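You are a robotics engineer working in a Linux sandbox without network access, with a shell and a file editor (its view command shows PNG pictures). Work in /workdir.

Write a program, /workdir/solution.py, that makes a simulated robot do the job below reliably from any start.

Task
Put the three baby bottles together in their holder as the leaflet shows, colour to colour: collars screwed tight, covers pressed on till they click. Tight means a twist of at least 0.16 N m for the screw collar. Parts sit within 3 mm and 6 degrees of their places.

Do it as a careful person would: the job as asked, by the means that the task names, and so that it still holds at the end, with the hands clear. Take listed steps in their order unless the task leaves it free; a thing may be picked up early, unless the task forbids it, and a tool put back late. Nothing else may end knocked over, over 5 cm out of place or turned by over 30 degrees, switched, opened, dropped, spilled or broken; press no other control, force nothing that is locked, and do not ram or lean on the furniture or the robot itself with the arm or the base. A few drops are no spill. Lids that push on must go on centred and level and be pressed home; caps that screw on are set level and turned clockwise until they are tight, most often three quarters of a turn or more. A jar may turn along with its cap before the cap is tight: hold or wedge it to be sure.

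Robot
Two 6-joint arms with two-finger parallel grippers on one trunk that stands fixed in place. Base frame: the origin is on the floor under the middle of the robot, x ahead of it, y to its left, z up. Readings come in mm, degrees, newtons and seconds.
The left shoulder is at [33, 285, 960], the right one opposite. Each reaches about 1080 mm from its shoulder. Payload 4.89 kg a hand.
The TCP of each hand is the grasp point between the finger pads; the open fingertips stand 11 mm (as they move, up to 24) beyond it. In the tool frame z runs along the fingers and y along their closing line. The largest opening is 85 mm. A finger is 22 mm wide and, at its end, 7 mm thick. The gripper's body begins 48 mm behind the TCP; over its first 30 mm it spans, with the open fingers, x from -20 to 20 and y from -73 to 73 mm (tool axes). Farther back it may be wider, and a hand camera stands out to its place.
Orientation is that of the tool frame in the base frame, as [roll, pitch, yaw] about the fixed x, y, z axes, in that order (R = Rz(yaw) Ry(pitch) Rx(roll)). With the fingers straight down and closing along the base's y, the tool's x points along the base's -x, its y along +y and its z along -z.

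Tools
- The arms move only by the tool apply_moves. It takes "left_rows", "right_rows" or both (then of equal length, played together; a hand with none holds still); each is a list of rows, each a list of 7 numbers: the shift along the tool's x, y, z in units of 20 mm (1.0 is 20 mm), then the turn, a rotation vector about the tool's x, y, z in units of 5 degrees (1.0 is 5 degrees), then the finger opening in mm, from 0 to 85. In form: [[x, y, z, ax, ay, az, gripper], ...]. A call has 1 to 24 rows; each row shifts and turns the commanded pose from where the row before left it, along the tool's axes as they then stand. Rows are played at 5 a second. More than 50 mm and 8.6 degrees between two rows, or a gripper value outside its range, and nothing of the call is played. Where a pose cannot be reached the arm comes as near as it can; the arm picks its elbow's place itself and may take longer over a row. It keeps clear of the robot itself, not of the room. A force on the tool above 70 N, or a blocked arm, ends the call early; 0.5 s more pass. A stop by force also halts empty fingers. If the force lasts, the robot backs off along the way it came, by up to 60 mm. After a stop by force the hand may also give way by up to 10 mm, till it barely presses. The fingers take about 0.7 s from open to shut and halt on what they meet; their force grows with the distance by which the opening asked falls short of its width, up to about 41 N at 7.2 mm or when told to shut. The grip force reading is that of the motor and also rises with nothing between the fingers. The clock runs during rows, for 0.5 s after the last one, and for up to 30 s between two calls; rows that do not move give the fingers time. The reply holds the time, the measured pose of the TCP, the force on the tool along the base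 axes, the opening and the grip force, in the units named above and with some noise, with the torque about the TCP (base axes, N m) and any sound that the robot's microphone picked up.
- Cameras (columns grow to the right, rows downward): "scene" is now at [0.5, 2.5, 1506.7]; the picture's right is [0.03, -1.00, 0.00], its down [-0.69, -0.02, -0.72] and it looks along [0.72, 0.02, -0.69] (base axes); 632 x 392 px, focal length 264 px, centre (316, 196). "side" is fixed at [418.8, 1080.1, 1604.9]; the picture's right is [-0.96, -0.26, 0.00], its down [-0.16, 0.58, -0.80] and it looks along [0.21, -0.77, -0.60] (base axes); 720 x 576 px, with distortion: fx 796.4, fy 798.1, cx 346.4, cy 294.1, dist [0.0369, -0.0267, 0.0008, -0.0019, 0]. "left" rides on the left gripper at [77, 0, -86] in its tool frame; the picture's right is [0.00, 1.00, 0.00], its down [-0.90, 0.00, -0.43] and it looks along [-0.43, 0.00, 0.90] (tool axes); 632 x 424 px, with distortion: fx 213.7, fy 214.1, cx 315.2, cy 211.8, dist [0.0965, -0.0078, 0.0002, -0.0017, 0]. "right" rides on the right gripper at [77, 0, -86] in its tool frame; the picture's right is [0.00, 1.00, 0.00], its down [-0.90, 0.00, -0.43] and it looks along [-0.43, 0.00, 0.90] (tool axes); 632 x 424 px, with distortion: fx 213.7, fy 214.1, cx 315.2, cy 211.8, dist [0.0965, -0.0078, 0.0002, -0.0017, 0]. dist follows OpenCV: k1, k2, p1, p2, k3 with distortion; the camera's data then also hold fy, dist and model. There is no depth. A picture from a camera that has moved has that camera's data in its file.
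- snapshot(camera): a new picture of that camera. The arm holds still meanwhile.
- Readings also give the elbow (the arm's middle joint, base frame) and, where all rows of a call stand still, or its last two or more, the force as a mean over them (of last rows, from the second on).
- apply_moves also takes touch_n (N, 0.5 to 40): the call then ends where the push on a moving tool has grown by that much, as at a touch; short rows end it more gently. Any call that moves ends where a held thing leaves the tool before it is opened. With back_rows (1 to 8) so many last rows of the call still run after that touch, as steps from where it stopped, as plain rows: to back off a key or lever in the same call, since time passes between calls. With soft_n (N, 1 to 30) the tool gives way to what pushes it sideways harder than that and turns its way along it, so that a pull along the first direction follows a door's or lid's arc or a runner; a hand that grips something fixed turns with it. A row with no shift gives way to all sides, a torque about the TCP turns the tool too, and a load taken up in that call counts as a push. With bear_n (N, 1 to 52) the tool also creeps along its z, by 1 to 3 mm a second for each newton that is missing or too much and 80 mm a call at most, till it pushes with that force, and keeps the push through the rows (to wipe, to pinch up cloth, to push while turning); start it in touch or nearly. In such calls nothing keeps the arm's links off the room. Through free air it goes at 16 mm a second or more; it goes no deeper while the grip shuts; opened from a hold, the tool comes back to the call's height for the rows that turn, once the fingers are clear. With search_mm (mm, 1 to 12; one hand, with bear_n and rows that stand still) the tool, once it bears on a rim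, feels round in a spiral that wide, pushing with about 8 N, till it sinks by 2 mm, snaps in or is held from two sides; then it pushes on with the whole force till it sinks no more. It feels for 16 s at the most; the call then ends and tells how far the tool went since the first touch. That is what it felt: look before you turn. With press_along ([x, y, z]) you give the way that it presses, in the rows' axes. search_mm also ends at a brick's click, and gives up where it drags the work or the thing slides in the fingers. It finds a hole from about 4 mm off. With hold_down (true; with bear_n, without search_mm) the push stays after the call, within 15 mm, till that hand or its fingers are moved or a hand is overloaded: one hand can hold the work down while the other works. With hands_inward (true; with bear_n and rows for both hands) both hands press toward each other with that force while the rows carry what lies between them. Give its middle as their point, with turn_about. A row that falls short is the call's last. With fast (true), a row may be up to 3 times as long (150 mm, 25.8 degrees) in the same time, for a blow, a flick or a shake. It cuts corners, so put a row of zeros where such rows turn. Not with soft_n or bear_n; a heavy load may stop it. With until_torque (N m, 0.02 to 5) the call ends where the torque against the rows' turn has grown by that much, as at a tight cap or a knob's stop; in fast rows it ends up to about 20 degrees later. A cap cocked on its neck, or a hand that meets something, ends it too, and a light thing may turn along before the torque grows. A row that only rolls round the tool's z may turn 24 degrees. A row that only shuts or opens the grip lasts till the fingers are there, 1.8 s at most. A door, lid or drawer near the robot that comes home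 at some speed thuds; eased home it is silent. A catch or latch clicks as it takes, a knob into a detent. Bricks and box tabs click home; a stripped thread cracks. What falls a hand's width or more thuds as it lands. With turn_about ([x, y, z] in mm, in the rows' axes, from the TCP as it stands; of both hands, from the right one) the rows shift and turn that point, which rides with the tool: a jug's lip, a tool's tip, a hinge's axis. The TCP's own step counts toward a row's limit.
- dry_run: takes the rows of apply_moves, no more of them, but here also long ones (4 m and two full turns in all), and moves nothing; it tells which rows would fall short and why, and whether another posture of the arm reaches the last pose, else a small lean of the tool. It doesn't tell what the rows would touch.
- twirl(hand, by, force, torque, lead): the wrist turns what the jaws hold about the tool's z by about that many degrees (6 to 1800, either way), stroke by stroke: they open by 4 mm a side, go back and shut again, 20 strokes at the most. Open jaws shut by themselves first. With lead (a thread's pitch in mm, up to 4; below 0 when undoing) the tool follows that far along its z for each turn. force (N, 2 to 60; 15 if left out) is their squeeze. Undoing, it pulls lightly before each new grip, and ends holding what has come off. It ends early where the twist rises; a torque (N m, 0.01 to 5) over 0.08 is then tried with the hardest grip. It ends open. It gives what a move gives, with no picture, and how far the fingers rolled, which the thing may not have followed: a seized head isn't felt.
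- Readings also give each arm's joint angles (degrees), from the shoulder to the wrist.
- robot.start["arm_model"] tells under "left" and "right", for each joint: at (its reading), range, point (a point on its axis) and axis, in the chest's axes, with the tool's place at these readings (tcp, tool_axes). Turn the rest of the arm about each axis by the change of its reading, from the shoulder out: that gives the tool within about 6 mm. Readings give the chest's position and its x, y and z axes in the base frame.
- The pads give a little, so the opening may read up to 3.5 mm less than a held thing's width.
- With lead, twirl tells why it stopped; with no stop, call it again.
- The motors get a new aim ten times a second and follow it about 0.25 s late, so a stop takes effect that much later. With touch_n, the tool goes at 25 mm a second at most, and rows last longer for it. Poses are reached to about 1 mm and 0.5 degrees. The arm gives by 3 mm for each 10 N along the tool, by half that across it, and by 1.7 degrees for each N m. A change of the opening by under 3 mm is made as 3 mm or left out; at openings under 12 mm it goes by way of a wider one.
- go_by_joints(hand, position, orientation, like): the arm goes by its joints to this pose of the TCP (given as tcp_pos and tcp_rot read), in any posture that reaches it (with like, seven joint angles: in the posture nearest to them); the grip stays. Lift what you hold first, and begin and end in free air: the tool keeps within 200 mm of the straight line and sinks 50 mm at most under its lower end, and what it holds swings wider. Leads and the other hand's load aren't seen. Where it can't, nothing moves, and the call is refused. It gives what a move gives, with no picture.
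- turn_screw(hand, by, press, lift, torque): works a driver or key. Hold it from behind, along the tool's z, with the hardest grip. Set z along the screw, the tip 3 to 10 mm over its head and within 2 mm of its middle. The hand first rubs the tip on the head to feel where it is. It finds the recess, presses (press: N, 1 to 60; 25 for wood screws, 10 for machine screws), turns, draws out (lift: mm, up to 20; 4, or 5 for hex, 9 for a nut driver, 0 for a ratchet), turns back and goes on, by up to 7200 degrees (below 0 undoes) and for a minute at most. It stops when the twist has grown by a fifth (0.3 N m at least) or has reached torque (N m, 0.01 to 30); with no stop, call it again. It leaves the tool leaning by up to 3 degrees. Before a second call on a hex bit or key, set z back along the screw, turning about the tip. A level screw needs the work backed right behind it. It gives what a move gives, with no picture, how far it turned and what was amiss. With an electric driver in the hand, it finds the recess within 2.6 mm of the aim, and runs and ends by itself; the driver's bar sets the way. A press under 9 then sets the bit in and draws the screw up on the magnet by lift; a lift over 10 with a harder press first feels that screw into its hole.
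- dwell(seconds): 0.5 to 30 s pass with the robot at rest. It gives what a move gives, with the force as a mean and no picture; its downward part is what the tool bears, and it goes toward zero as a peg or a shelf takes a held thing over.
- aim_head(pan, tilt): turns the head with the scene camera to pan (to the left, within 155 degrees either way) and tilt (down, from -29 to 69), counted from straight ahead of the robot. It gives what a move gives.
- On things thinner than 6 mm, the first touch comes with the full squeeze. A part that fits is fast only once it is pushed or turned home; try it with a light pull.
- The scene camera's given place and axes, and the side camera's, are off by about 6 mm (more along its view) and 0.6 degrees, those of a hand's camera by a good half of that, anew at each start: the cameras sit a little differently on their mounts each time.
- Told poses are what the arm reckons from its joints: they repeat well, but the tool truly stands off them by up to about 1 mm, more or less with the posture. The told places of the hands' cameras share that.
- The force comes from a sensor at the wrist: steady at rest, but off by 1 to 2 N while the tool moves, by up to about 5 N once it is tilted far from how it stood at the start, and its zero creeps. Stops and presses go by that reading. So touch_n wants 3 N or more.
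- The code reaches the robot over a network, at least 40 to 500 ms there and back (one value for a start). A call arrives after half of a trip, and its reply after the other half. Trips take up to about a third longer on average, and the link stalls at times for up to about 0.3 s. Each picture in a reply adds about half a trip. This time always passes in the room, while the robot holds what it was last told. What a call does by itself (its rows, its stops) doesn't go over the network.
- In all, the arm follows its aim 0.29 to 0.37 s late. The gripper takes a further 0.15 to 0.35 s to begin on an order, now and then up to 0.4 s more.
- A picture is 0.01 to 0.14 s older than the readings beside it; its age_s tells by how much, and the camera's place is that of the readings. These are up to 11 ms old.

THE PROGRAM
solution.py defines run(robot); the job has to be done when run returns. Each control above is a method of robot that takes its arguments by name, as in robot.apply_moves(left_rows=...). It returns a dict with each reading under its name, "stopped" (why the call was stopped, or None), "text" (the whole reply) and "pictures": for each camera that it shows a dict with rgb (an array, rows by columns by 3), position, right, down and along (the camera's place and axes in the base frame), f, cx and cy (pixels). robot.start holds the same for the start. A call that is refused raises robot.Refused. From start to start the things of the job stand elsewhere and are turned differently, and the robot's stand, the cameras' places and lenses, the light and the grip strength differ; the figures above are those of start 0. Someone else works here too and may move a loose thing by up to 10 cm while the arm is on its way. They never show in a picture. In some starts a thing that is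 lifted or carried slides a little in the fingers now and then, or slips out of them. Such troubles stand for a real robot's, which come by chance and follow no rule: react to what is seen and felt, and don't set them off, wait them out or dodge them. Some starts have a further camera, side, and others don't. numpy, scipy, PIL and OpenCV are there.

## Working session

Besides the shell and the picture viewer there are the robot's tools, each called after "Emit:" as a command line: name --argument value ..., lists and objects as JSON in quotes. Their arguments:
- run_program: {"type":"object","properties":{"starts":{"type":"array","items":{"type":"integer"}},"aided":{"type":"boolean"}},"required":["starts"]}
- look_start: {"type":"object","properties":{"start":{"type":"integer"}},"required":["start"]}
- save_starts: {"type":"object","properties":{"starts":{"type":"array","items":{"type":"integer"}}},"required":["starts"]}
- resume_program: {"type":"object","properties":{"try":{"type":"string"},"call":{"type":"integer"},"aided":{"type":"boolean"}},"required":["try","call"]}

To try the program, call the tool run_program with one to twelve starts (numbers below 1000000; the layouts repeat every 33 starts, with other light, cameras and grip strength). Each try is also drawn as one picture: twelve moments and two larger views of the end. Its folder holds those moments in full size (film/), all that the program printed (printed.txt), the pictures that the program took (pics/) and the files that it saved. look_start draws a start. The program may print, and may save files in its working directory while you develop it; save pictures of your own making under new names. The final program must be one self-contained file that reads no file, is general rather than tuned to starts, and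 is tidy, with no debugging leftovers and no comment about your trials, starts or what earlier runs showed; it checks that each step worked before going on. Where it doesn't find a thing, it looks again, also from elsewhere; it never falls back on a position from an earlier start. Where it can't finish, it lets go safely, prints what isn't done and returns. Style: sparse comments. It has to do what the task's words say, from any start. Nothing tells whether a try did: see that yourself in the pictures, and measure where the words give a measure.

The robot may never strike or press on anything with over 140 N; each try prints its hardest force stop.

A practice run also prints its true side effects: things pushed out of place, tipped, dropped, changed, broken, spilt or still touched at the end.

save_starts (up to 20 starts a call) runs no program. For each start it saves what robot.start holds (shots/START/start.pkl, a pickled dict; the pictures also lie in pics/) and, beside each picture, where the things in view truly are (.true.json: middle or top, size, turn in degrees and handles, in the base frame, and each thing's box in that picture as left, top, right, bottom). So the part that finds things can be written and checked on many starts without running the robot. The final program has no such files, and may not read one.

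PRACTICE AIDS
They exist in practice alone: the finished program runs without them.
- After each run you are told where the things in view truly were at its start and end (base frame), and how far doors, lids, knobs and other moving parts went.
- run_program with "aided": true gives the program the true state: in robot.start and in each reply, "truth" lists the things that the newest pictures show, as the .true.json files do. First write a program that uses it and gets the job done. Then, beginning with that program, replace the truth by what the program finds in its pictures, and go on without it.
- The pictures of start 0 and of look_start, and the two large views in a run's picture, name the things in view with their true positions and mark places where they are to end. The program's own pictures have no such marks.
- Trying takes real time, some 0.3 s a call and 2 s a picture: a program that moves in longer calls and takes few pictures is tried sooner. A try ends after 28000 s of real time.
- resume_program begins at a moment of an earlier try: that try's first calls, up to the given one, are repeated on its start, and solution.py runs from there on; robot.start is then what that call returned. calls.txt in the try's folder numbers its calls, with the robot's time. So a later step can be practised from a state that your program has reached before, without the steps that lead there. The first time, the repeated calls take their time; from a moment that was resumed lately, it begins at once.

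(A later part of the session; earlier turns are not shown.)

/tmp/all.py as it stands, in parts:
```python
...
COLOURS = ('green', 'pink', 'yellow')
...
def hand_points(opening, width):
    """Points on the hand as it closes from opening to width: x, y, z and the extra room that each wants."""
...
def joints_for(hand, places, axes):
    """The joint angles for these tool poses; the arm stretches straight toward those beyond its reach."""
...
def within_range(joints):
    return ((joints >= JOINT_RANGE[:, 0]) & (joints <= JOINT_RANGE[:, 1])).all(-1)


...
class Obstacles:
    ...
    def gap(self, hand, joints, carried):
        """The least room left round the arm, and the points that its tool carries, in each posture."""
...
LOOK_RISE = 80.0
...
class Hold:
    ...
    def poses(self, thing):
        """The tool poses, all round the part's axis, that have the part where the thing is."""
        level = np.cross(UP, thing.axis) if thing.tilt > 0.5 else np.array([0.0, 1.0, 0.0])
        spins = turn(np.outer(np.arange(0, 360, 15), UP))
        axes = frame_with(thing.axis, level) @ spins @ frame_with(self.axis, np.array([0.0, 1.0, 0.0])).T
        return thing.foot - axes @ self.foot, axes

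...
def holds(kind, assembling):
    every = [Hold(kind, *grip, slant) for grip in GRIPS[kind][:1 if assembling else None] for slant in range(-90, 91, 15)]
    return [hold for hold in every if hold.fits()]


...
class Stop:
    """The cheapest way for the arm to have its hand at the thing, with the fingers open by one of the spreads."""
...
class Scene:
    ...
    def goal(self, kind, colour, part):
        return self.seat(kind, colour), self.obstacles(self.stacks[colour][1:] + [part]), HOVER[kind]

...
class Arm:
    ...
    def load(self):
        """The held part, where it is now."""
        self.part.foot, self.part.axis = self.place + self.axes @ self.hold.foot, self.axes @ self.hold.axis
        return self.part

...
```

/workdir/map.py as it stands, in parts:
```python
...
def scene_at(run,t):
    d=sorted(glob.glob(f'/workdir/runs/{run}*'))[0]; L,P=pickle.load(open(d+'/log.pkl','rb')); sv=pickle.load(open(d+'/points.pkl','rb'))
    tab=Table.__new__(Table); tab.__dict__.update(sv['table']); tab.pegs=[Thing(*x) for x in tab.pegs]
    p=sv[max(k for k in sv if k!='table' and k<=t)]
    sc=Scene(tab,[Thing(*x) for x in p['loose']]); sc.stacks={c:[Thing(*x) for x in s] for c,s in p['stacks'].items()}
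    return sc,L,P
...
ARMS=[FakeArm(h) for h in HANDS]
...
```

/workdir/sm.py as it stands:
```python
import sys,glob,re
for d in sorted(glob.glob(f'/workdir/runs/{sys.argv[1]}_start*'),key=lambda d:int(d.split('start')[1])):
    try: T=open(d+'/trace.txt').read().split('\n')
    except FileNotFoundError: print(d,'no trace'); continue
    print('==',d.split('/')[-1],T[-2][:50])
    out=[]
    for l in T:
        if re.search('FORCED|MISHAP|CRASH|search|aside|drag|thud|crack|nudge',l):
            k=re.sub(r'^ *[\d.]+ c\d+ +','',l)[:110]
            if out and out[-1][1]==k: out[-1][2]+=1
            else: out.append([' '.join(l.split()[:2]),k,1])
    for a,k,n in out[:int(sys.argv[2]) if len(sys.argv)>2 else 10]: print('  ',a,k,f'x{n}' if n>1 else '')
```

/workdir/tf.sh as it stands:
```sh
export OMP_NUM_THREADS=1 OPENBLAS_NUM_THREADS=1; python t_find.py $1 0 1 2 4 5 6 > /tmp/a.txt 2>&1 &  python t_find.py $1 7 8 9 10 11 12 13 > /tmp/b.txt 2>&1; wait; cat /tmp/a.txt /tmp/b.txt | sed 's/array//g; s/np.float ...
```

Emit:
run_program --starts '[33,35,38,39,41,42]' --aided true

```text
start 33: the program ran to its end; ended at 1776 s after 843 calls; force stops 0; side effects: bb teat on the floor; picture: runs/025_start33/film.png
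truly, at the start (base frame, mm): bottle holder middle [812.0, 64.0, 755.0], turned 23.0 degrees; feeding bottle middle [890.0, 336.0, 799.0], turned -180.0 degrees; vent tube middle [739.0, -157.0, 756.0], turned -168.0 degrees; rubber teat middle [811.0, -168.0, 768.0], turned -153.0 degrees; feeding bottle middle [619.0, 246.0, 799.0], turned -159.0 degrees; vent tube middle [942.0, -209.0, 782.0], turned -106.0 degrees; rubber teat middle [585.0, -248.0, 760.0], turned 86.0 degrees; feeding bottle middle [867.0, 418.0, 799.0], turned -167.0 degrees; vent tube middle [935.0, -375.0, 782.0], turned 19.0 degrees; rubber teat middle [700.0, -395.0, 768.0], turned 100.0 degrees; screw collar middle [595.0, -326.0, 755.0], turned 162.0 degrees; teat cover middle [713.0, 200.0, 771.0], turned 167.0 degrees; screw collar middle [616.0, -149.0, 756.0], turned -114.0 degrees; teat cover middle [628.0, 410.0, 771.0], turned 92.0 degrees; screw collar middle [855.0, -432.0, 750.0], turned 104.0 degrees; teat cover middle [721.0, 335.0, 771.0], turned 61.0 degrees
truly, at the end (base frame, mm): bottle holder middle [805.0, 73.0, 755.0], turned 23.0 degrees; feeding bottle middle [727.0, 40.0, 803.0], turned 52.0 degrees; vent tube middle [884.0, 107.0, 828.0], turned 13.0 degrees; rubber teat middle [806.0, 73.0, 876.0], turned -172.0 degrees; feeding bottle middle [806.0, 73.0, 803.0], turned 139.0 degrees; vent tube middle [806.0, 74.0, 828.0], turned -155.0 degrees; rubber teat middle [262.0, -86.0, 19.0], turned 69.0 degrees; feeding bottle middle [885.0, 107.0, 803.0], turned -167.0 degrees; vent tube middle [726.0, 39.0, 828.0], turned 120.0 degrees; rubber teat middle [726.0, 40.0, 876.0], turned 50.0 degrees; screw collar middle [727.0, 40.0, 854.0], turned -130.0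 degrees; teat cover middle [727.0, 40.0, 880.0], turned 167.0 degrees; screw collar middle [806.0, 73.0, 854.0], turned -86.0 degrees; teat cover middle [806.0, 73.0, 880.0], turned 49.0 degrees; screw collar middle [855.0, -432.0, 750.0], turned 104.0 degrees; teat cover middle [721.0, 335.0, 771.0], turned 61.0 degrees
Note: the vent slipped out of the fingers.
Note: the vent slipped out of the fingers.
Note: the vent slipped out of the fingers.
Note: the teat slipped out of the fingers.
Note: the teat slipped out of the fingers.
Note: the collar slipped out of the fingers.
Note: the collar slipped out of the fingers.
Note: the collar slipped out of the fingers.
Note: the collar slipped out of the fingers.
Not done: no teat on the yellow place; no collar on the yellow place; no cover on the yellow place.

start 35: the program ran to its end; ended at 1134 s after 551 calls; force stops 0; side effects: bb bottle yellow on the floor; picture: runs/025_start35/film.png
truly, at the start (base frame, mm): bottle holder middle [797.0, 68.0, 755.0], turned 27.0 degrees; feeding bottle middle [773.0, 351.0, 799.0], turned -164.0 degrees; vent tube middle [898.0, -116.0, 759.0], turned 12.0 degrees; rubber teat middle [755.0, -118.0, 768.0], turned -136.0 degrees; feeding bottle middle [890.0, 272.0, 799.0], turned -168.0 degrees; vent tube middle [946.0, -267.0, 753.0], turned -165.0 degrees; rubber teat middle [730.0, -384.0, 760.0], turned -82.0 degrees; feeding bottle middle [853.0, 603.0, 766.0], turned -174.0 degrees; vent tube middle [829.0, -237.0, 761.0], turned -169.0 degrees; rubber teat middle [609.0, -313.0, 768.0], turned -33.0 degrees; screw collar middle [842.0, -383.0, 750.0], turned -59.0 degrees; teat cover middle [690.0, 260.0, 771.0], turned -74.0 degrees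; screw collar middle [682.0, -98.0, 758.0], turned -113.0 degrees; teat cover middle [764.0, 473.0, 771.0], turned -16.0 degrees; screw collar middle [706.0, -242.0, 758.0], turned -91.0 degrees; teat cover middle [613.0, 493.0, 768.0], turned -43.0 degrees
truly, at the end (base frame, mm): bottle holder middle [798.0, 68.0, 755.0], turned 27.0 degrees; feeding bottle middle [722.0, 29.0, 803.0], turned 178.0 degrees; vent tube middle [898.0, -116.0, 759.0], turned 12.0 degrees; rubber teat middle [755.0, -118.0, 768.0], turned -136.0 degrees; feeding bottle middle [798.0, 69.0, 803.0], turned 140.0 degrees; vent tube middle [722.0, 29.0, 828.0], turned -138.0 degrees; rubber teat middle [798.0, 68.0, 876.0], turned -89.0 degrees; feeding bottle middle [937.0, 1191.0, 25.0], turned 134.0 degrees; vent tube middle [798.0, 68.0, 828.0], turned 141.0 degrees; screw collar middle [722.0, 29.0, 854.0], turned 163.0 degrees; teat cover middle [722.0, 29.0, 880.0], turned -106.0 degrees; screw collar middle [798.0, 69.0, 854.0], turned 53.0 degrees; teat cover middle [798.0, 69.0, 880.0], turned -46.0 degrees; screw collar middle [706.0, -242.0, 758.0], turned -91.0 degrees; teat cover middle [613.0, 493.0, 768.0], turned -43.0 degrees
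Note: the bottle slipped out of the fingers.
Note: the bottle slipped out of the fingers.
Note: the fingers missed the teat.
Note: the teat slipped out of the fingers.
Note: the cover slipped out of the fingers.
Not done: no bottle on the yellow place; no vent on the yellow place; no teat on the yellow place; no collar on the yellow place; no cover on the yellow place.

start 38: the program ran to its end; ended at 1106 s after 578 calls; force stops 0; side effects: none; picture: runs/025_start38/film.png
truly, at the start (base frame, mm): bottle holder middle [695.0, 30.0, 755.0], turned -90.0 degrees; feeding bottle middle [671.0, 287.0, 799.0], turned 102.0 degrees; vent tube middle [792.0, -138.0, 756.0], turned -107.0 degrees; rubber teat middle [665.0, -184.0, 768.0], turned -90.0 degrees; feeding bottle middle [900.0, 256.0, 766.0], turned 89.0 degrees; vent tube middle [799.0, -411.0, 757.0], turned -177.0 degrees; rubber teat middle [611.0, -253.0, 768.0], turned -58.0 degrees; feeding bottle middle [754.0, 399.0, 799.0], turned -95.0 degrees; vent tube middle [660.0, -346.0, 761.0], turned -161.0 degrees; rubber teat middle [844.0, -290.0, 760.0], turned -11.0 degrees; screw collar middle [706.0, -260.0, 758.0], turned -38.0 degrees; teat cover middle [518.0, 206.0, 769.0], turned -139.0 degrees; screw collar middle [595.0, -131.0, 756.0], turned -74.0 degrees; teat cover middle [678.0, 369.0, 771.0], turned -161.0 degrees; screw collar middle [542.0, -293.0, 758.0], turned -179.0 degrees; teat cover middle [600.0, 356.0, 771.0], turned 165.0 degrees
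truly, at the end (base frame, mm): bottle holder middle [694.0, 31.0, 755.0], turned -90.0 degrees; feeding bottle middle [695.0, 117.0, 803.0], turned 128.0 degrees; vent tube middle [696.0, -56.0, 828.0], turned 136.0 degrees; rubber teat middle [695.0, 117.0, 876.0], turned -48.0 degrees; feeding bottle middle [695.0, 31.0, 803.0], turned 41.0 degrees; vent tube middle [695.0, 31.0, 828.0], turned 116.0 degrees; rubber teat middle [695.0, -56.0, 876.0], turned -74.0 degrees; feeding bottle middle [695.0, -55.0, 803.0], turned -125.0 degrees; vent tube middle [695.0, 117.0, 828.0], turned 95.0 degrees; rubber teat middle [695.0, 30.0, 876.0], turned 17.0 degrees; screw collar middle [695.0, 117.0, 854.0], turned 139.0 degrees; teat cover middle [695.0, 117.0, 880.0], turned -174.0 degrees; screw collar middle [695.0, 31.0, 854.0], turned 88.0 degrees; teat cover middle [695.0, 31.0, 880.0], turned 153.0 degrees; screw collar middle [695.0, -55.0, 854.0], turned 29.0 degrees; teat cover middle [695.0, -55.0, 880.0], turned 92.0 degrees
Note: the bottle slipped out of the fingers.
Note: the bottle slipped out of the fingers.
Note: the vent slipped out of the fingers.
Note: the vent slipped out of the fingers.
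Note: the teat slipped out of the fingers.
Note: the cover slipped out of the fingers.
The three bottles are assembled.

start 39: the program ran to its end; ended at 1065 s after 449 calls; force stops 0; side effects: none; picture: runs/025_start39/film.png
truly, at the start (base frame, mm): bottle holder middle [667.0, 183.0, 755.0], turned 171.0 degrees; feeding bottle middle [686.0, 455.0, 799.0], turned -3.0 degrees; vent tube middle [869.0, -43.0, 753.0], turned 3.0 degrees; rubber teat middle [641.0, -54.0, 768.0], turned 88.0 degrees; feeding bottle middle [673.0, 358.0, 799.0], turned 160.0 degrees; vent tube middle [656.0, -325.0, 782.0], turned -57.0 degrees; rubber teat middle [481.0, -171.0, 760.0], turned 85.0 degrees; feeding bottle middle [655.0, 539.0, 799.0], turned 3.0 degrees; vent tube middle [718.0, -131.0, 761.0], turned -50.0 degrees; rubber teat middle [806.0, -193.0, 768.0], turned 170.0 degrees; screw collar middle [494.0, -332.0, 750.0], turned 145.0 degrees; teat cover middle [828.0, 351.0, 769.0], turned -30.0 degrees; screw collar middle [514.0, -39.0, 755.0], turned -162.0 degrees; teat cover middle [598.0, 435.0, 771.0], turned -40.0 degrees; screw collar middle [557.0, -233.0, 758.0], turned -10.0 degrees; teat cover middle [539.0, 513.0, 771.0], turned -33.0 degrees
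truly, at the end (base frame, mm): bottle holder middle [667.0, 181.0, 755.0], turned 171.0 degrees; feeding bottle middle [753.0, 167.0, 803.0], turned 0.0 degrees; vent tube middle [668.0, 180.0, 828.0], turned -159.0 degrees; rubber teat middle [668.0, 180.0, 876.0], turned 104.0 degrees; feeding bottle middle [668.0, 180.0, 803.0], turned 162.0 degrees; vent tube middle [753.0, 167.0, 828.0], turned -12.0 degrees; rubber teat middle [753.0, 167.0, 876.0], turned 145.0 degrees; feeding bottle middle [583.0, 193.0, 803.0], turned 0.0 degrees; vent tube middle [583.0, 193.0, 828.0], turned -9.0 degrees; rubber teat middle [582.0, 193.0, 876.0], turned -177.0 degrees; screw collar middle [753.0, 167.0, 854.0], turned -64.0 degrees; teat cover middle [753.0, 167.0, 880.0], turned -33.0 degrees; screw collar middle [668.0, 180.0, 854.0], turned 31.0 degrees; teat cover middle [668.0, 180.0, 880.0], turned -85.0 degrees; screw collar middle [583.0, 193.0, 854.0], turned -117.0 degrees; teat cover middle [583.0, 193.0, 880.0], turned -99.0 degrees
Note: the teat slipped out of the fingers.
Note: the teat slipped out of the fingers.
Note: the teat slipped out of the fingers.
The three bottles are assembled.

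start 41: the program ran to its end; ended at 1561 s after 650 calls; force stops 0; side effects: none; picture: runs/025_start41/film.png
truly, at the start (base frame, mm): bottle holder middle [787.0, 122.0, 755.0], turned -78.0 degrees; feeding bottle middle [875.0, 617.0, 765.0], turned 0.0 degrees; vent tube middle [936.0, -30.0, 757.0], turned -46.0 degrees; rubber teat middle [723.0, -75.0, 768.0], turned 169.0 degrees; feeding bottle middle [898.0, 318.0, 799.0], turned 137.0 degrees; vent tube middle [678.0, -320.0, 782.0], turned -8.0 degrees; rubber teat middle [596.0, -327.0, 760.0], turned 116.0 degrees; feeding bottle middle [653.0, 627.0, 766.0], turned 4.0 degrees; vent tube middle [849.0, -313.0, 757.0], turned -115.0 degrees; rubber teat middle [695.0, -175.0, 768.0], turned 61.0 degrees; screw collar middle [946.0, -121.0, 754.0], turned -178.0 degrees; teat cover middle [620.0, 294.0, 768.0], turned -40.0 degrees; screw collar middle [609.0, -38.0, 755.0], turned -71.0 degrees; teat cover middle [647.0, 382.0, 771.0], turned 112.0 degrees; screw collar middle [866.0, -172.0, 758.0], turned 99.0 degrees; teat cover middle [772.0, 531.0, 771.0], turned 109.0 degrees
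truly, at the end (base frame, mm): bottle holder middle [786.0, 123.0, 755.0], turned -77.0 degrees; feeding bottle middle [768.0, 207.0, 803.0], turned 65.0 degrees; vent tube middle [768.0, 207.0, 828.0], turned 119.0 degrees; rubber teat middle [765.0, 71.0, 772.0], turned 166.0 degrees; feeding bottle middle [787.0, 122.0, 803.0], turned 90.0 degrees; vent tube middle [806.0, 38.0, 828.0], turned 169.0 degrees; rubber teat middle [787.0, 123.0, 876.0], turned 84.0 degrees; feeding bottle middle [806.0, 38.0, 803.0], turned -68.0 degrees; rubber teat middle [768.0, 207.0, 876.0], turned 93.0 degrees; screw collar middle [768.0, 207.0, 854.0], turned 43.0 degrees; teat cover middle [768.0, 207.0, 880.0], turned -6.0 degrees; screw collar middle [787.0, 122.0, 854.0], turned 125.0 degrees; teat cover middle [787.0, 122.0, 880.0], turned 76.0 degrees; screw collar middle [866.0, -172.0, 758.0], turned 99.0 degrees; teat cover middle [772.0, 531.0, 771.0], turned 109.0 degrees
Note: the bottle slipped out of the fingers.
Note: the bottle slipped out of the fingers.
Note: the bottle slipped out of the fingers.
Note: the vent slipped out of the fingers.
Note: the teat slipped out of the fingers.
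Note: the teat slipped out of the fingers.
Note: the teat slipped out of the fingers.
Note: the fingers cannot get at the teat.
Note: the fingers cannot get at the teat.
Note: the fingers cannot get at the teat.
Note: the fingers missed the collar.
Not done: no teat on the yellow place; no collar on the yellow place; no cover on the yellow place.

start 42: the program ran to its end; ended at 1184 s after 599 calls; force stops 0; side effects: none; picture: runs/025_start42/film.png
truly, at the start (base frame, mm): bottle holder middle [667.0, 64.0, 755.0], turned 171.0 degrees; feeding bottle middle [565.0, 399.0, 799.0], turned 172.0 degrees; vent tube middle [848.0, -88.0, 753.0], turned 5.0 degrees; rubber teat middle [681.0, -121.0, 768.0], turned -124.0 degrees; feeding bottle middle [811.0, 213.0, 766.0], turned 14.0 degrees; vent tube middle [485.0, -187.0, 782.0], turned -122.0 degrees; rubber teat middle [669.0, -362.0, 765.0], turned 96.0 degrees; feeding bottle middle [651.0, 420.0, 799.0], turned -9.0 degrees; vent tube middle [829.0, -206.0, 782.0], turned 30.0 degrees; rubber teat middle [603.0, -238.0, 768.0], turned -5.0 degrees; screw collar middle [770.0, -340.0, 758.0], turned -143.0 degrees; teat cover middle [690.0, 291.0, 771.0], turned 179.0 degrees; screw collar middle [559.0, -84.0, 756.0], turned -135.0 degrees; teat cover middle [655.0, 494.0, 771.0], turned -74.0 degrees; screw collar middle [495.0, -308.0, 755.0], turned -7.0 degrees; teat cover middle [521.0, 511.0, 769.0], turned -25.0 degrees
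truly, at the end (base frame, mm): bottle holder middle [667.0, 64.0, 755.0], turned 171.0 degrees; feeding bottle middle [751.0, 50.0, 803.0], turned 172.0 degrees; vent tube middle [751.0, 50.0, 828.0], turned -116.0 degrees; rubber teat middle [681.0, -121.0, 768.0], turned -124.0 degrees; feeding bottle middle [667.0, 63.0, 803.0], turned -151.0 degrees; vent tube middle [667.0, 62.0, 828.0], turned -151.0 degrees; rubber teat middle [908.0, 151.0, 766.0], turned 122.0 degrees; feeding bottle middle [582.0, 77.0, 803.0], turned -9.0 degrees; vent tube middle [583.0, 77.0, 828.0], turned 31.0 degrees; rubber teat middle [603.0, -238.0, 768.0], turned -5.0 degrees; screw collar middle [770.0, -340.0, 758.0], turned -143.0 degrees; teat cover middle [690.0, 291.0, 771.0], turned 179.0 degrees; screw collar middle [559.0, -84.0, 756.0], turned -135.0 degrees; teat cover middle [655.0, 494.0, 771.0], turned -74.0 degrees; screw collar middle [494.0, -308.0, 755.0], turned -6.0 degrees; teat cover middle [521.0, 511.0, 769.0], turned -25.0 degrees
Note: the bottle would not go into place.
Note: the teat slipped out of the fingers.
Note: the teat slipped out of the fingers.
Not done: no teat on the green place; no collar on the green place; no cover on the green place; no teat on the yellow place; no collar on the yellow place; no cover on the yellow place; no teat on the pink place; no collar on the pink place; no cover on the pink place.
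```

```bash
cd /workdir && python sm.py 025 40 | grep -v "slipped out" | cut -c1-150
```

```text
== 025_start33 1776.4 c843 END real 1147.40 cpu 217.55
   43.0 c26 drag [-7.7  9.2  0. ] left 0.79 
   277.4 c135 search hunt [] 
   352.8 c171 FORCED DROP blue vent 
   374.8 c180 search 1 [<blue vent [902.1 -98.5 753.6] t77 s0.84>] 
   450.4 c217 FORCED DROP blue vent 
   466.9 c226 search 1 [<blue vent [ 935.4 -324.2  753.5] t77 s0.56>] 
   514.6 c251 FORCED DROP blue vent 
   535.9 c261 search 1 [<blue vent [ 958.5 -210.7  753.7] t77 s0.54>] 
   609.8 c300 FORCED DROP beige teat 
   628.4 c309 search 1 [] 
   737.4 c362 search hunt [[teat beige]] 
   805.7 c394 FORCED DROP beige teat 
   827.0 c404 search 1 [<beige teat [ 810.3 -169.5  766.8] t1 s1.05>] 
   973.1 c479 search hunt [[teat beige]] x3
   1259.8 c600 FORCED DROP pink collar 
   1283.5 c610 search 1 [<pink collar [ 649.3 -210.5  758. ] t179 s0.71>] 
   1283.5 c610 plan aside <pink collar [ 649.3 -210.5  758. ] t179 s0.71> right 45 4.11 6.03 <pink collar [ 696.  -228.   773 
   1335.3 c631 search 1 [<pink collar [ 651.7 -216.   757.9] t180 s0.71>] 
   1335.3 c631 plan aside <pink collar [ 651.7 -216.   757.9] t180 s0.71> right 60 6.91 2.70 <pink collar [ 696.  -228.   773 
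   1360.8 c641 FORCED DROP pink collar 
   1381.3 c651 search 1 [<pink collar [ 708.2 -236.4  758.2] t179 s0.72>] 
   1381.3 c651 plan aside <pink collar [ 708.2 -236.4  758.2] t179 s0.72> right -30 1.98 8.47 <pink collar [ 708.  -236.   77 
   1404.7 c661 FORCED DROP pink collar 
   1427.3 c671 search 1 [<pink collar [ 673.2 -206.8  758.3] t179 s0.70>] 
   1427.3 c671 plan aside <pink collar [ 673.2 -206.8  758.3] t179 s0.70> right -45 4.00 5.54 <pink collar [ 696.  -228.   77 
   1484.1 c697 search 1 [<pink collar [ 695.7 -228.3  773.1] t89 s0.81>] 
== 025_start35 1133.5 c551 END real 709.12 cpu 94.35
   95.2 c37 FORCED DROP yellow bottle 
   99.1 c38 TEXT heard: thud, thud 
   111.9 c46 search 1 [] 
   211.7 c97 search hunt [[bottle yellow]] 
   234.2 c108 FORCED DROP pink bottle 
   384.6 c185 search hunt [[bottle yellow]] x3
   792.5 c388 search 1 [<beige teat [ 668.9 -438.9  760.3] t1 s0.92>] 
   792.5 c388 MISHAP the fingers missed the teat 
   814.3 c400 FORCED DROP beige teat 
   1050.7 c507 FORCED DROP green cover 
== 025_start38 1105.8 c578 END real 788.78 cpu 110.24
   41.3 c26 plan aside <pink bottle [901.8 257.6 766.7] t90 s0.65> left -90 0.80 0.59 <pink bottle [568.  114.  766.9] t90 
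   90.6 c35 FORCED DROP pink bottle 
   109.0 c45 search 1 [<pink bottle [883.1 229.7 765. ] t90 s0.74>] 
   109.0 c45 plan aside <pink bottle [883.1 229.7 765. ] t90 s0.74> left -60 2.33 2.36 <pink bottle [690.  538.  766.9] t90 
   173.2 c74 search 1 [<pink bottle [690.4 538.9 764.9] t90 s0.70>] 
   189.9 c84 FORCED DROP pink bottle 
   212.0 c94 search 1 [<pink bottle [856.7 515.7 765.9] t90 s0.72>] 
   347.1 c173 TEXT heard: thud stop4 the held thing left the tool; the commanded pose is now the measured one 
   370.5 c183 search 1 [<blue vent [ 737.9 -159.4  755.8] t84 s0.72>] 
   454.4 c227 plan aside <blue vent [ 799.5 -411.4  757.3] t70 s0.80> right 75 0.83 0.63 <blue vent [ 600.  -480.   753.7] t 
   483.2 c238 FORCED DROP blue vent 
   505.6 c248 search 1 [<blue vent [ 608.7 -517.4  753.6] t77 s0.76>] 
   576.7 c286 FORCED DROP beige teat 
   594.4 c295 search 1 [<beige teat [ 840.5 -259.   764.9] t16 s0.99>] 
   988.6 c509 FORCED DROP green cover 
== 025_start39 1064.8 c449 END real 660.99 cpu 60.96
   411.9 c167 TEXT heard: thud stop5 the held thing left the tool; the commanded pose is now the measured one 
   435.9 c177 search 1 [<beige teat [ 797.4 -128.2  767.7] t0 s1.08>] 
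   463.7 c191 FORCED DROP beige teat 
   524.8 c215 FORCED DROP beige teat 
== 025_start41 1561.3 c650 END real 933.91 cpu 104.84
   112.0 c38 FORCED DROP green bottle 
   141.5 c49 search 1 [<green bottle [861.6 246.8 765.8] t90 s0.79>] 
   196.5 c72 plan aside <green bottle [861.6 246.8 765.8] t90 s0.79> left -90 11.01 0.43 <green bottle [658.  144.  766.9]  
   229.3 c84 FORCED DROP green bottle 
   255.3 c94 search 1 [<green bottle [641.7 141.  764.9] t91 s0.74>] 
   278.0 c104 FORCED DROP green bottle 
   301.2 c113 search 1 [<green bottle [653.7 164.1 764.6] t90 s0.74>] 
   334.4 c128 FORCED DROP green bottle 
   555.6 c225 FORCED DROP blue vent 
   574.0 c234 search 1 [<blue vent [ 671.3 -340.6  755.1] t78 s0.75>] 
   676.2 c277 FORCED DROP beige teat 
   696.8 c286 search 1 [<beige teat [766.   70.9 772. ] t0 s0.59>] 
   727.0 c298 FORCED DROP beige teat 
   749.8 c307 search 1 [<beige teat [ 721.9 -234.9  769.1] t0 s1.09>] 
   772.2 c318 FORCED DROP beige teat 
   885.5 c363 MISHAP the fingers cannot get at the teat 
   973.1 c401 search 1 [<beige teat [766.   71.1 771.7] t1 s0.70>] 
   997.6 c410 MISHAP the fingers cannot get at the teat 
   1082.0 c448 search 1 [<beige teat [766.2  70.9 771.6] t1 s0.70>] 
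   1106.5 c457 MISHAP the fingers cannot get at the teat 
   1188.4 c492 search 1 [<beige teat [766.   71.2 771.3] t0 s0.73>] 
   1237.3 c512 search 1 [<pink collar [617.5  47.2 749.9] t0 s0.77>] 
   1237.3 c512 MISHAP the fingers missed the collar 
== 025_start42 1183.4 c599 END real 758.09 cpu 154.43
   119.7 c56 MISHAP the bottle would not go into place 
   153.8 c75 search 1 [<pink bottle [ 600.8 -434.3  765.2] t90 s0.77>] 
   418.0 c218 FORCED DROP beige teat 
   441.0 c228 search 1 [<beige teat [753.4 -35.4 752.7] t114 s0.91>] 
   441.0 c228 plan aside <beige teat [753.4 -35.4 752.7] t114 s0.91> left -90 23.44 0.84 <beige teat [602. 368. 763.] t105 s 
   506.1 c257 search 1 [<beige teat [601.3 369.9 760.1] t113 s0.89>] 
   506.1 c257 plan aside <beige teat [601.3 369.9 760.1] t113 s0.89> left -90 4.33 0.80 <beige teat [780. 182. 755.] t105 s0 
   566.8 c286 search 1 [<beige teat [780.2 182.3 752.7] t115 s1.02>] 
   566.8 c286 plan aside <beige teat [780.2 182.3 752.7] t115 s1.02> left -90 1.61 0.76 <beige teat [780. 182. 755.] t105 s0 
   617.4 c311 search 1 [<beige teat [779.7 181.9 752.6] t114 s1.03>] 
   617.4 c311 plan aside <beige teat [779.7 181.9 752.6] t114 s1.03> left -90 1.53 0.76 <beige teat [780. 182. 755.] t105 s0 
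   669.5 c338 search 1 [<beige teat [779.9 183.  752.6] t114 s1.03>] 
   669.5 c338 plan aside <beige teat [779.9 183.  752.6] t114 s1.03> left -90 1.52 0.76 <beige teat [780. 182. 755.] t105 s0 
   720.0 c363 search 1 [<beige teat [779.6 182.6 752.6] t114 s1.00>] 
   720.0 c363 plan aside <beige teat [779.6 182.6 752.6] t114 s1.00> left -90 1.51 0.76 <beige teat [780. 182. 755.] t105 s0 
   772.2 c390 search 1 [<beige teat [779.3 182.4 752.5] t114 s1.01>] 
   772.2 c390 plan aside <beige teat [779.3 182.4 752.5] t114 s1.01> left -90 1.64 0.76 <beige teat [780. 182. 755.] t105 s0 
   824.6 c417 search 1 [<beige teat [778.5 183.3 752.5] t114 s1.00>] 
   824.6 c417 plan aside <beige teat [778.5 183.3 752.5] t114 s1.00> left -90 1.57 0.76 <beige teat [780. 182. 755.] t105 s0 
   876.7 c444 search 1 [<beige teat [778.9 182.9 752.7] t114 s0.99>] 
   876.7 c444 plan aside <beige teat [778.9 182.9 752.7] t114 s0.99> left -90 1.51 0.76 <beige teat [780. 182. 755.] t105 s0 
   928.8 c471 search 1 [<beige teat [779.7 182.4 752.4] t114 s1.02>] 
   928.8 c471 plan aside <beige teat [779.7 182.4 752.4] t114 s1.02> left -90 1.90 0.76 <beige teat [780. 182. 755.] t105 s0 
   979.3 c497 search 1 [<beige teat [779.7 183.1 752.8] t114 s1.01>] 
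   979.3 c497 plan aside <beige teat [779.7 183.1 752.8] t114 s1.01> left -90 1.51 0.76 <beige teat [780. 182. 755.] t105 s0 
   1032.2 c524 search 1 [<beige teat [778.7 181.4 753.1] t110 s0.98>] 
   1032.2 c524 plan aside <beige teat [778.7 181.4 753.1] t110 s0.98> left -90 1.15 0.76 <beige teat [780. 182. 755.] t105 s0 
   1085.7 c551 search 1 [<beige teat [778.8 180.9 752.5] t114 s1.03>] 
   1085.7 c551 plan aside <beige teat [778.8 180.9 752.5] t114 s1.03> left -90 1.58 0.76 <beige teat [780. 182. 755.] t105 s0 
   1138.3 c578 search 1 [<beige teat [778.3 180.8 753.2] t111 s1.02>] 
   1155.4 c588 FORCED DROP beige teat 
   1176.3 c598 search 1 [<beige teat [927.6 155.2 754.2] t111 s0.65>] 
```

```bash
cd /workdir && grep -v " stack \|CHECK" runs/025_start42/trace.txt | cut -c1-170 | awk '$1<160'; echo; grep -v " stack \|CHECK" runs/025_start33/trace.txt | cut -c1-170 | awk '$1<50 || ($1>225 && $1<290) || ($1>590 && $1<630)'; grep -v " stack \|CHECK" runs/025_start35/trace.txt | cut -c1-170 | awk '$1<112'; python - <<'E'
import pickle,numpy as np
np.set_printoptions(precision=0,suppress=True)
for run,a,b in (('025_start33',598,611),('025_start35',85,100)):
    L,P=pickle.load(open(f'runs/{run}/log.pkl','rb'))
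    for l in L:
        if l[0]=='reply' and a<l[1]<b: print(run,l[1],l[2],l[3],l[5])
E
```

```text
  42.5 c26 survey 18 [[-2.4 -1.4  1.9  0.  -0.1 -0.3] [ 1.8 -0.9  4.5 -0.   0.2 -0.2]]
  42.5 c26 plan <pink bottle [810.5 212.6 766.6] t90 s0.74> right 45 7.77 5.07 
  77.4 c29    p12 target pink bottle s0.65/169 d [-0.   0.4 -0.2] a0.5 err [-0.5 -0.   0.3] tilt 90/90
  84.7 c33 at part [-0.21 -1.    0.88] None
  86.9 c34 gripped 49.30 [2.5 2.6 0.4]
  96.0 c39    p13 hold pink bottle s0.92/65 d [0.3 0.3 4.7] a3.1 err [ 1.9  0.  -3. ] tilt 3/1
  96.0 c39    p13 holder pink ring s0.00/0 d [-0.3 -0.4 -0. ] a0.0 
 100.1 c41 lowered [ 0.1  0.1 13.4] stop9 touch  [0.  2.5 1. ] 49.30
 102.8 c44    p14 hold pink bottle s0.94/65 d [-0.  -0.1 -0.1] a0.1 err [ 2.   0.2 -3. ] tilt 1/3
 102.8 c44    p14 holder pink ring s0.00/0 d [-0.6 -0.1 -0.1] a0.0 
 109.2 c48 lowered [-0.1  0.1 13.2] stop9 touch  [0.1 2.8 0.9] 49.30
 111.9 c51    p15 hold pink bottle s0.94/65 d [-0.1  0.   0.1] a0.1 err [ 3.   0.1 -2.8] tilt 0/3
 111.9 c51    p15 holder pink ring s0.00/0 d [ 0.4 -0.  -0. ] a0.0 
 118.2 c55 lowered [ 0.1  0.2 13. ] stop9 touch  [-0.4  3.1  0.8] 49.30
 119.7 c56 MISHAP the bottle would not go into place
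 127.5 c60    p16 hold pink bottle s0.74/66 d [-1.4  0.1 -1.6] a2.3 err [-2.1  1.3 -0.3] tilt 92/93
 135.1 c64 laid [-0.08  0.64 -0.73] stop15 touch [ 2.7 -0.2  1.3] 49.00
 153.8 c75 search 1 [<pink bottle [ 600.8 -434.3  765.2] t90 s0.77>]
 153.8 c75 plan <pink bottle [ 600.8 -434.3  765.2] t90 s0.77> right -60 3.04 11.51 

  43.0 c26 survey 17 [[ 0.4  2.1  3.5  0.4  0.1 -0. ] [ 0.1  0.9 -7.1 -0.1  0.  -0.2]]
  43.0 c26 drag [-7.7  9.2  0. ] left 0.79
 239.3 c117    p38 placed pink bottle s0.19/364 d [ 1.   0.9 -3.6] a2.5 err [-79.1 -33.4  -3.6] tilt 3/0
 277.4 c135 search hunt []
 277.4 c135 plan <pink bottle [618.6 245.2 799.6] t0 s0.58> left 0 0.56 0.26 
 284.5 c137    p47 target pink bottle s0.53/133 d [ 0.   0.7 -0.3] a0.3 err [-0.4 -0.2  0.3] tilt 0/0
 289.6 c139 at part [ 0.11  0.07 -0.61] None
 591.6 c289    p82 placed blue vent s0.80/192 d [0.1 0.2 0.4] a0.8 err [ 0.2 -0.4  0.4] tilt 1/0
 591.6 c289    p82 placed blue vent s0.84/191 d [ 0.3 -0.5  0.6] a0.7 err [ 0.6 -0.3  0.6] tilt 1/0
 591.6 c289    p82 placed blue vent s0.77/166 d [-1.6 -0.5  2. ] a3.9 err [1.  0.2 1.1] tilt 4/5
 591.6 c289 plan <beige teat [ 585.2 -249.   760.9] t1 s0.87> right 0 1.09 0.13 
 597.3 c292    p83 target beige teat s1.05/81 d [-0.1 -0.2 -0. ] a1.4 err [ 0.  -1.2  0.8] tilt 1/0
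 604.6 c296 at part [-0.24  0.52  0.36] None
 606.2 c297 gripped 21.60 [-0.2 -0.5  0.4]
 609.8 c300 FORCED DROP beige teat
 614.1 c301 MISHAP the teat slipped out of the fingers
 628.4 c309    p87 placed beige teat s0.08/305 d [-0.2 -0.2 -1.7] a2.1 err [-85.4 205.8 106.1] tilt 2/0
 628.4 c309 search 1 []
  42.8 c26 survey 18 [[ 2.5  2.  -6.6  0.1  0.1  0.2] [ 0.2  1.6 -2.3 -0.2 -0.1 -0.1]]
  42.8 c26 plan <yellow bottle [853.3 603.7 766.3] t90 s0.68> left 60 5.13 9.19 
  83.2 c30    p12 target yellow bottle s0.63/150 d [ 0.1 -0.2 -0.4] a0.6 err [ 0.3  0.5 -0.1] tilt 90/90
  90.8 c34 at part [ 0.25 -0.63 -0.98] None
  93.0 c35 gripped 49.60 [ 0.4 -0.6  0.8]
  95.2 c37 FORCED DROP yellow bottle
  99.1 c38    TEXT heard: thud, thud
  99.1 c38 MISHAP the bottle slipped out of the fingers
 111.9 c46 search 1 []
025_start33 598.6 right [ 585. -249.  839.] 48.0
025_start33 599.8 right [ 585. -249.  839.] 48.0
025_start33 600.9 right [ 585. -249.  839.] 48.0
025_start33 604.6 right [ 585. -249.  770.] 48.0
025_start33 606.2 right [ 585. -249.  770.] 21.6
025_start33 608.3 right [ 584. -249.  849.] 21.6
025_start33 609.8 right [ 585. -249.  889.] 21.6
025_start35 85.9 left [830. 625. 844.] 71.0
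025_start35 87.0 left [830. 624. 844.] 71.0
025_start35 90.8 left [848. 626. 775.] 71.0
025_start35 93.0 left [848. 626. 776.] 49.6
025_start35 95.2 left [828. 624. 853.] 49.6
025_start35 99.1 left [828. 623. 986.] 0.0
```

```bash
cd /workdir && nproc && cat > t_teat.py <<'E'
from map import *
sc,L,P=scene_at('025_start42',290)
part=[t for t in sc.loose if t.kind=='teat' and t.tilt>90][0]; print(part.foot,part.axis,part.tilt,part.lowest)
around=sc.around(part); goals={c:sc.goal('teat',c,part) for c in COLOURS}
print([h.slant for h in holds('teat',True)])
for arm in ARMS:
  for h in holds('teat',True):
    pick=Stop(arm,h,part,around,(20,9),LOOK_RISE)
    pl,ax=h.poses(part); lean=np.degrees(np.arccos(-ax[:,2,2])); k=lean.argmin()
    print(arm.hand,h.slant,round(pick.cost,1),[round(Stop(arm,h,g[0],g[1],(12,),g[2]).cost,1) for g in goals.values()],'lean',lean[k].round(),'gap',around.gap(arm.hand,joints_for(arm.hand,pl[k:k+1],ax[k:k+1]),hand_points(37,28)), within_range(joints_for(arm.hand,pl[k],ax[k])))
E
python t_teat.py | sed 's/np.float64//g'
```

```text
2
[793.02 169.72 761.02] [-0.65  0.64 -0.42] 114.70407260462203 740.1136815272847
[-90, -75, -60, -45, -30, -15, 0, 15, 30, 45, 60, 75, 90]
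left -90 3.2 [(inf), (inf), (inf)] lean 25.0 gap [10.36] True
left -75 inf [(15.4), (14.0), (13.9)] lean 40.0 gap [0.01] True
left -60 inf [(9.7), (9.7), (7.8)] lean 55.0 gap [-10.] False
left -45 inf [(4.4), (4.8), (5.0)] lean 70.0 gap [-230.71] False
left -30 inf [(2.2), (2.3), (2.4)] lean 85.0 gap [-552.83] False
left -15 inf [(0.9), (1.0), (1.0)] lean 100.0 gap [-804.22] False
left 0 inf [(0.6), (0.6), (0.6)] lean 115.0 gap [-981.13] False
left 15 inf [(1.2), (1.0), (1.0)] lean 100.0 gap [-804.22] False
left 30 inf [(3.0), (2.2), (2.1)] lean 85.0 gap [-552.83] False
left 45 inf [(5.0), (4.8), (4.0)] lean 70.0 gap [-241.26] False
left 60 inf [(9.5), (9.4), (7.1)] lean 55.0 gap [-94.86] False
left 75 inf [(14.9), (13.4), (13.2)] lean 40.0 gap [-10.] True
left 90 21.6 [(inf), (inf), (inf)] lean 25.0 gap [3.] True
right -90 inf [(inf), (inf), (inf)] lean 25.0 gap [9.41] False
right -75 inf [(17.1), (40.6), (17.8)] lean 40.0 gap [0.68] False
right -60 inf [(9.6), (9.6), (8.9)] lean 55.0 gap [-10.] False
right -45 inf [(4.3), (4.5), (4.9)] lean 70.0 gap [-45.6] False
right -30 inf [(2.2), (2.3), (2.7)] lean 85.0 gap [-151.5] False
right -15 inf [(1.0), (1.2), (1.5)] lean 100.0 gap [-145.28] False
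right 0 inf [(0.7), (1.0), (1.4)] lean 115.0 gap [-329.77] False
right 15 inf [(1.8), (1.2), (1.6)] lean 100.0 gap [-283.2] False
right 30 inf [(3.4), (3.0), (2.6)] lean 85.0 gap [-328.59] False
right 45 inf [(5.7), (5.5), (5.3)] lean 70.0 gap [-226.39] False
right 60 inf [(10.6), (9.4), (9.3)] lean 55.0 gap [-89.86] False
right 75 inf [(16.7), (40.1), (16.8)] lean 40.0 gap [-10.] False
right 90 inf [(inf), (inf), (inf)] lean 25.0 gap [3.] False
```

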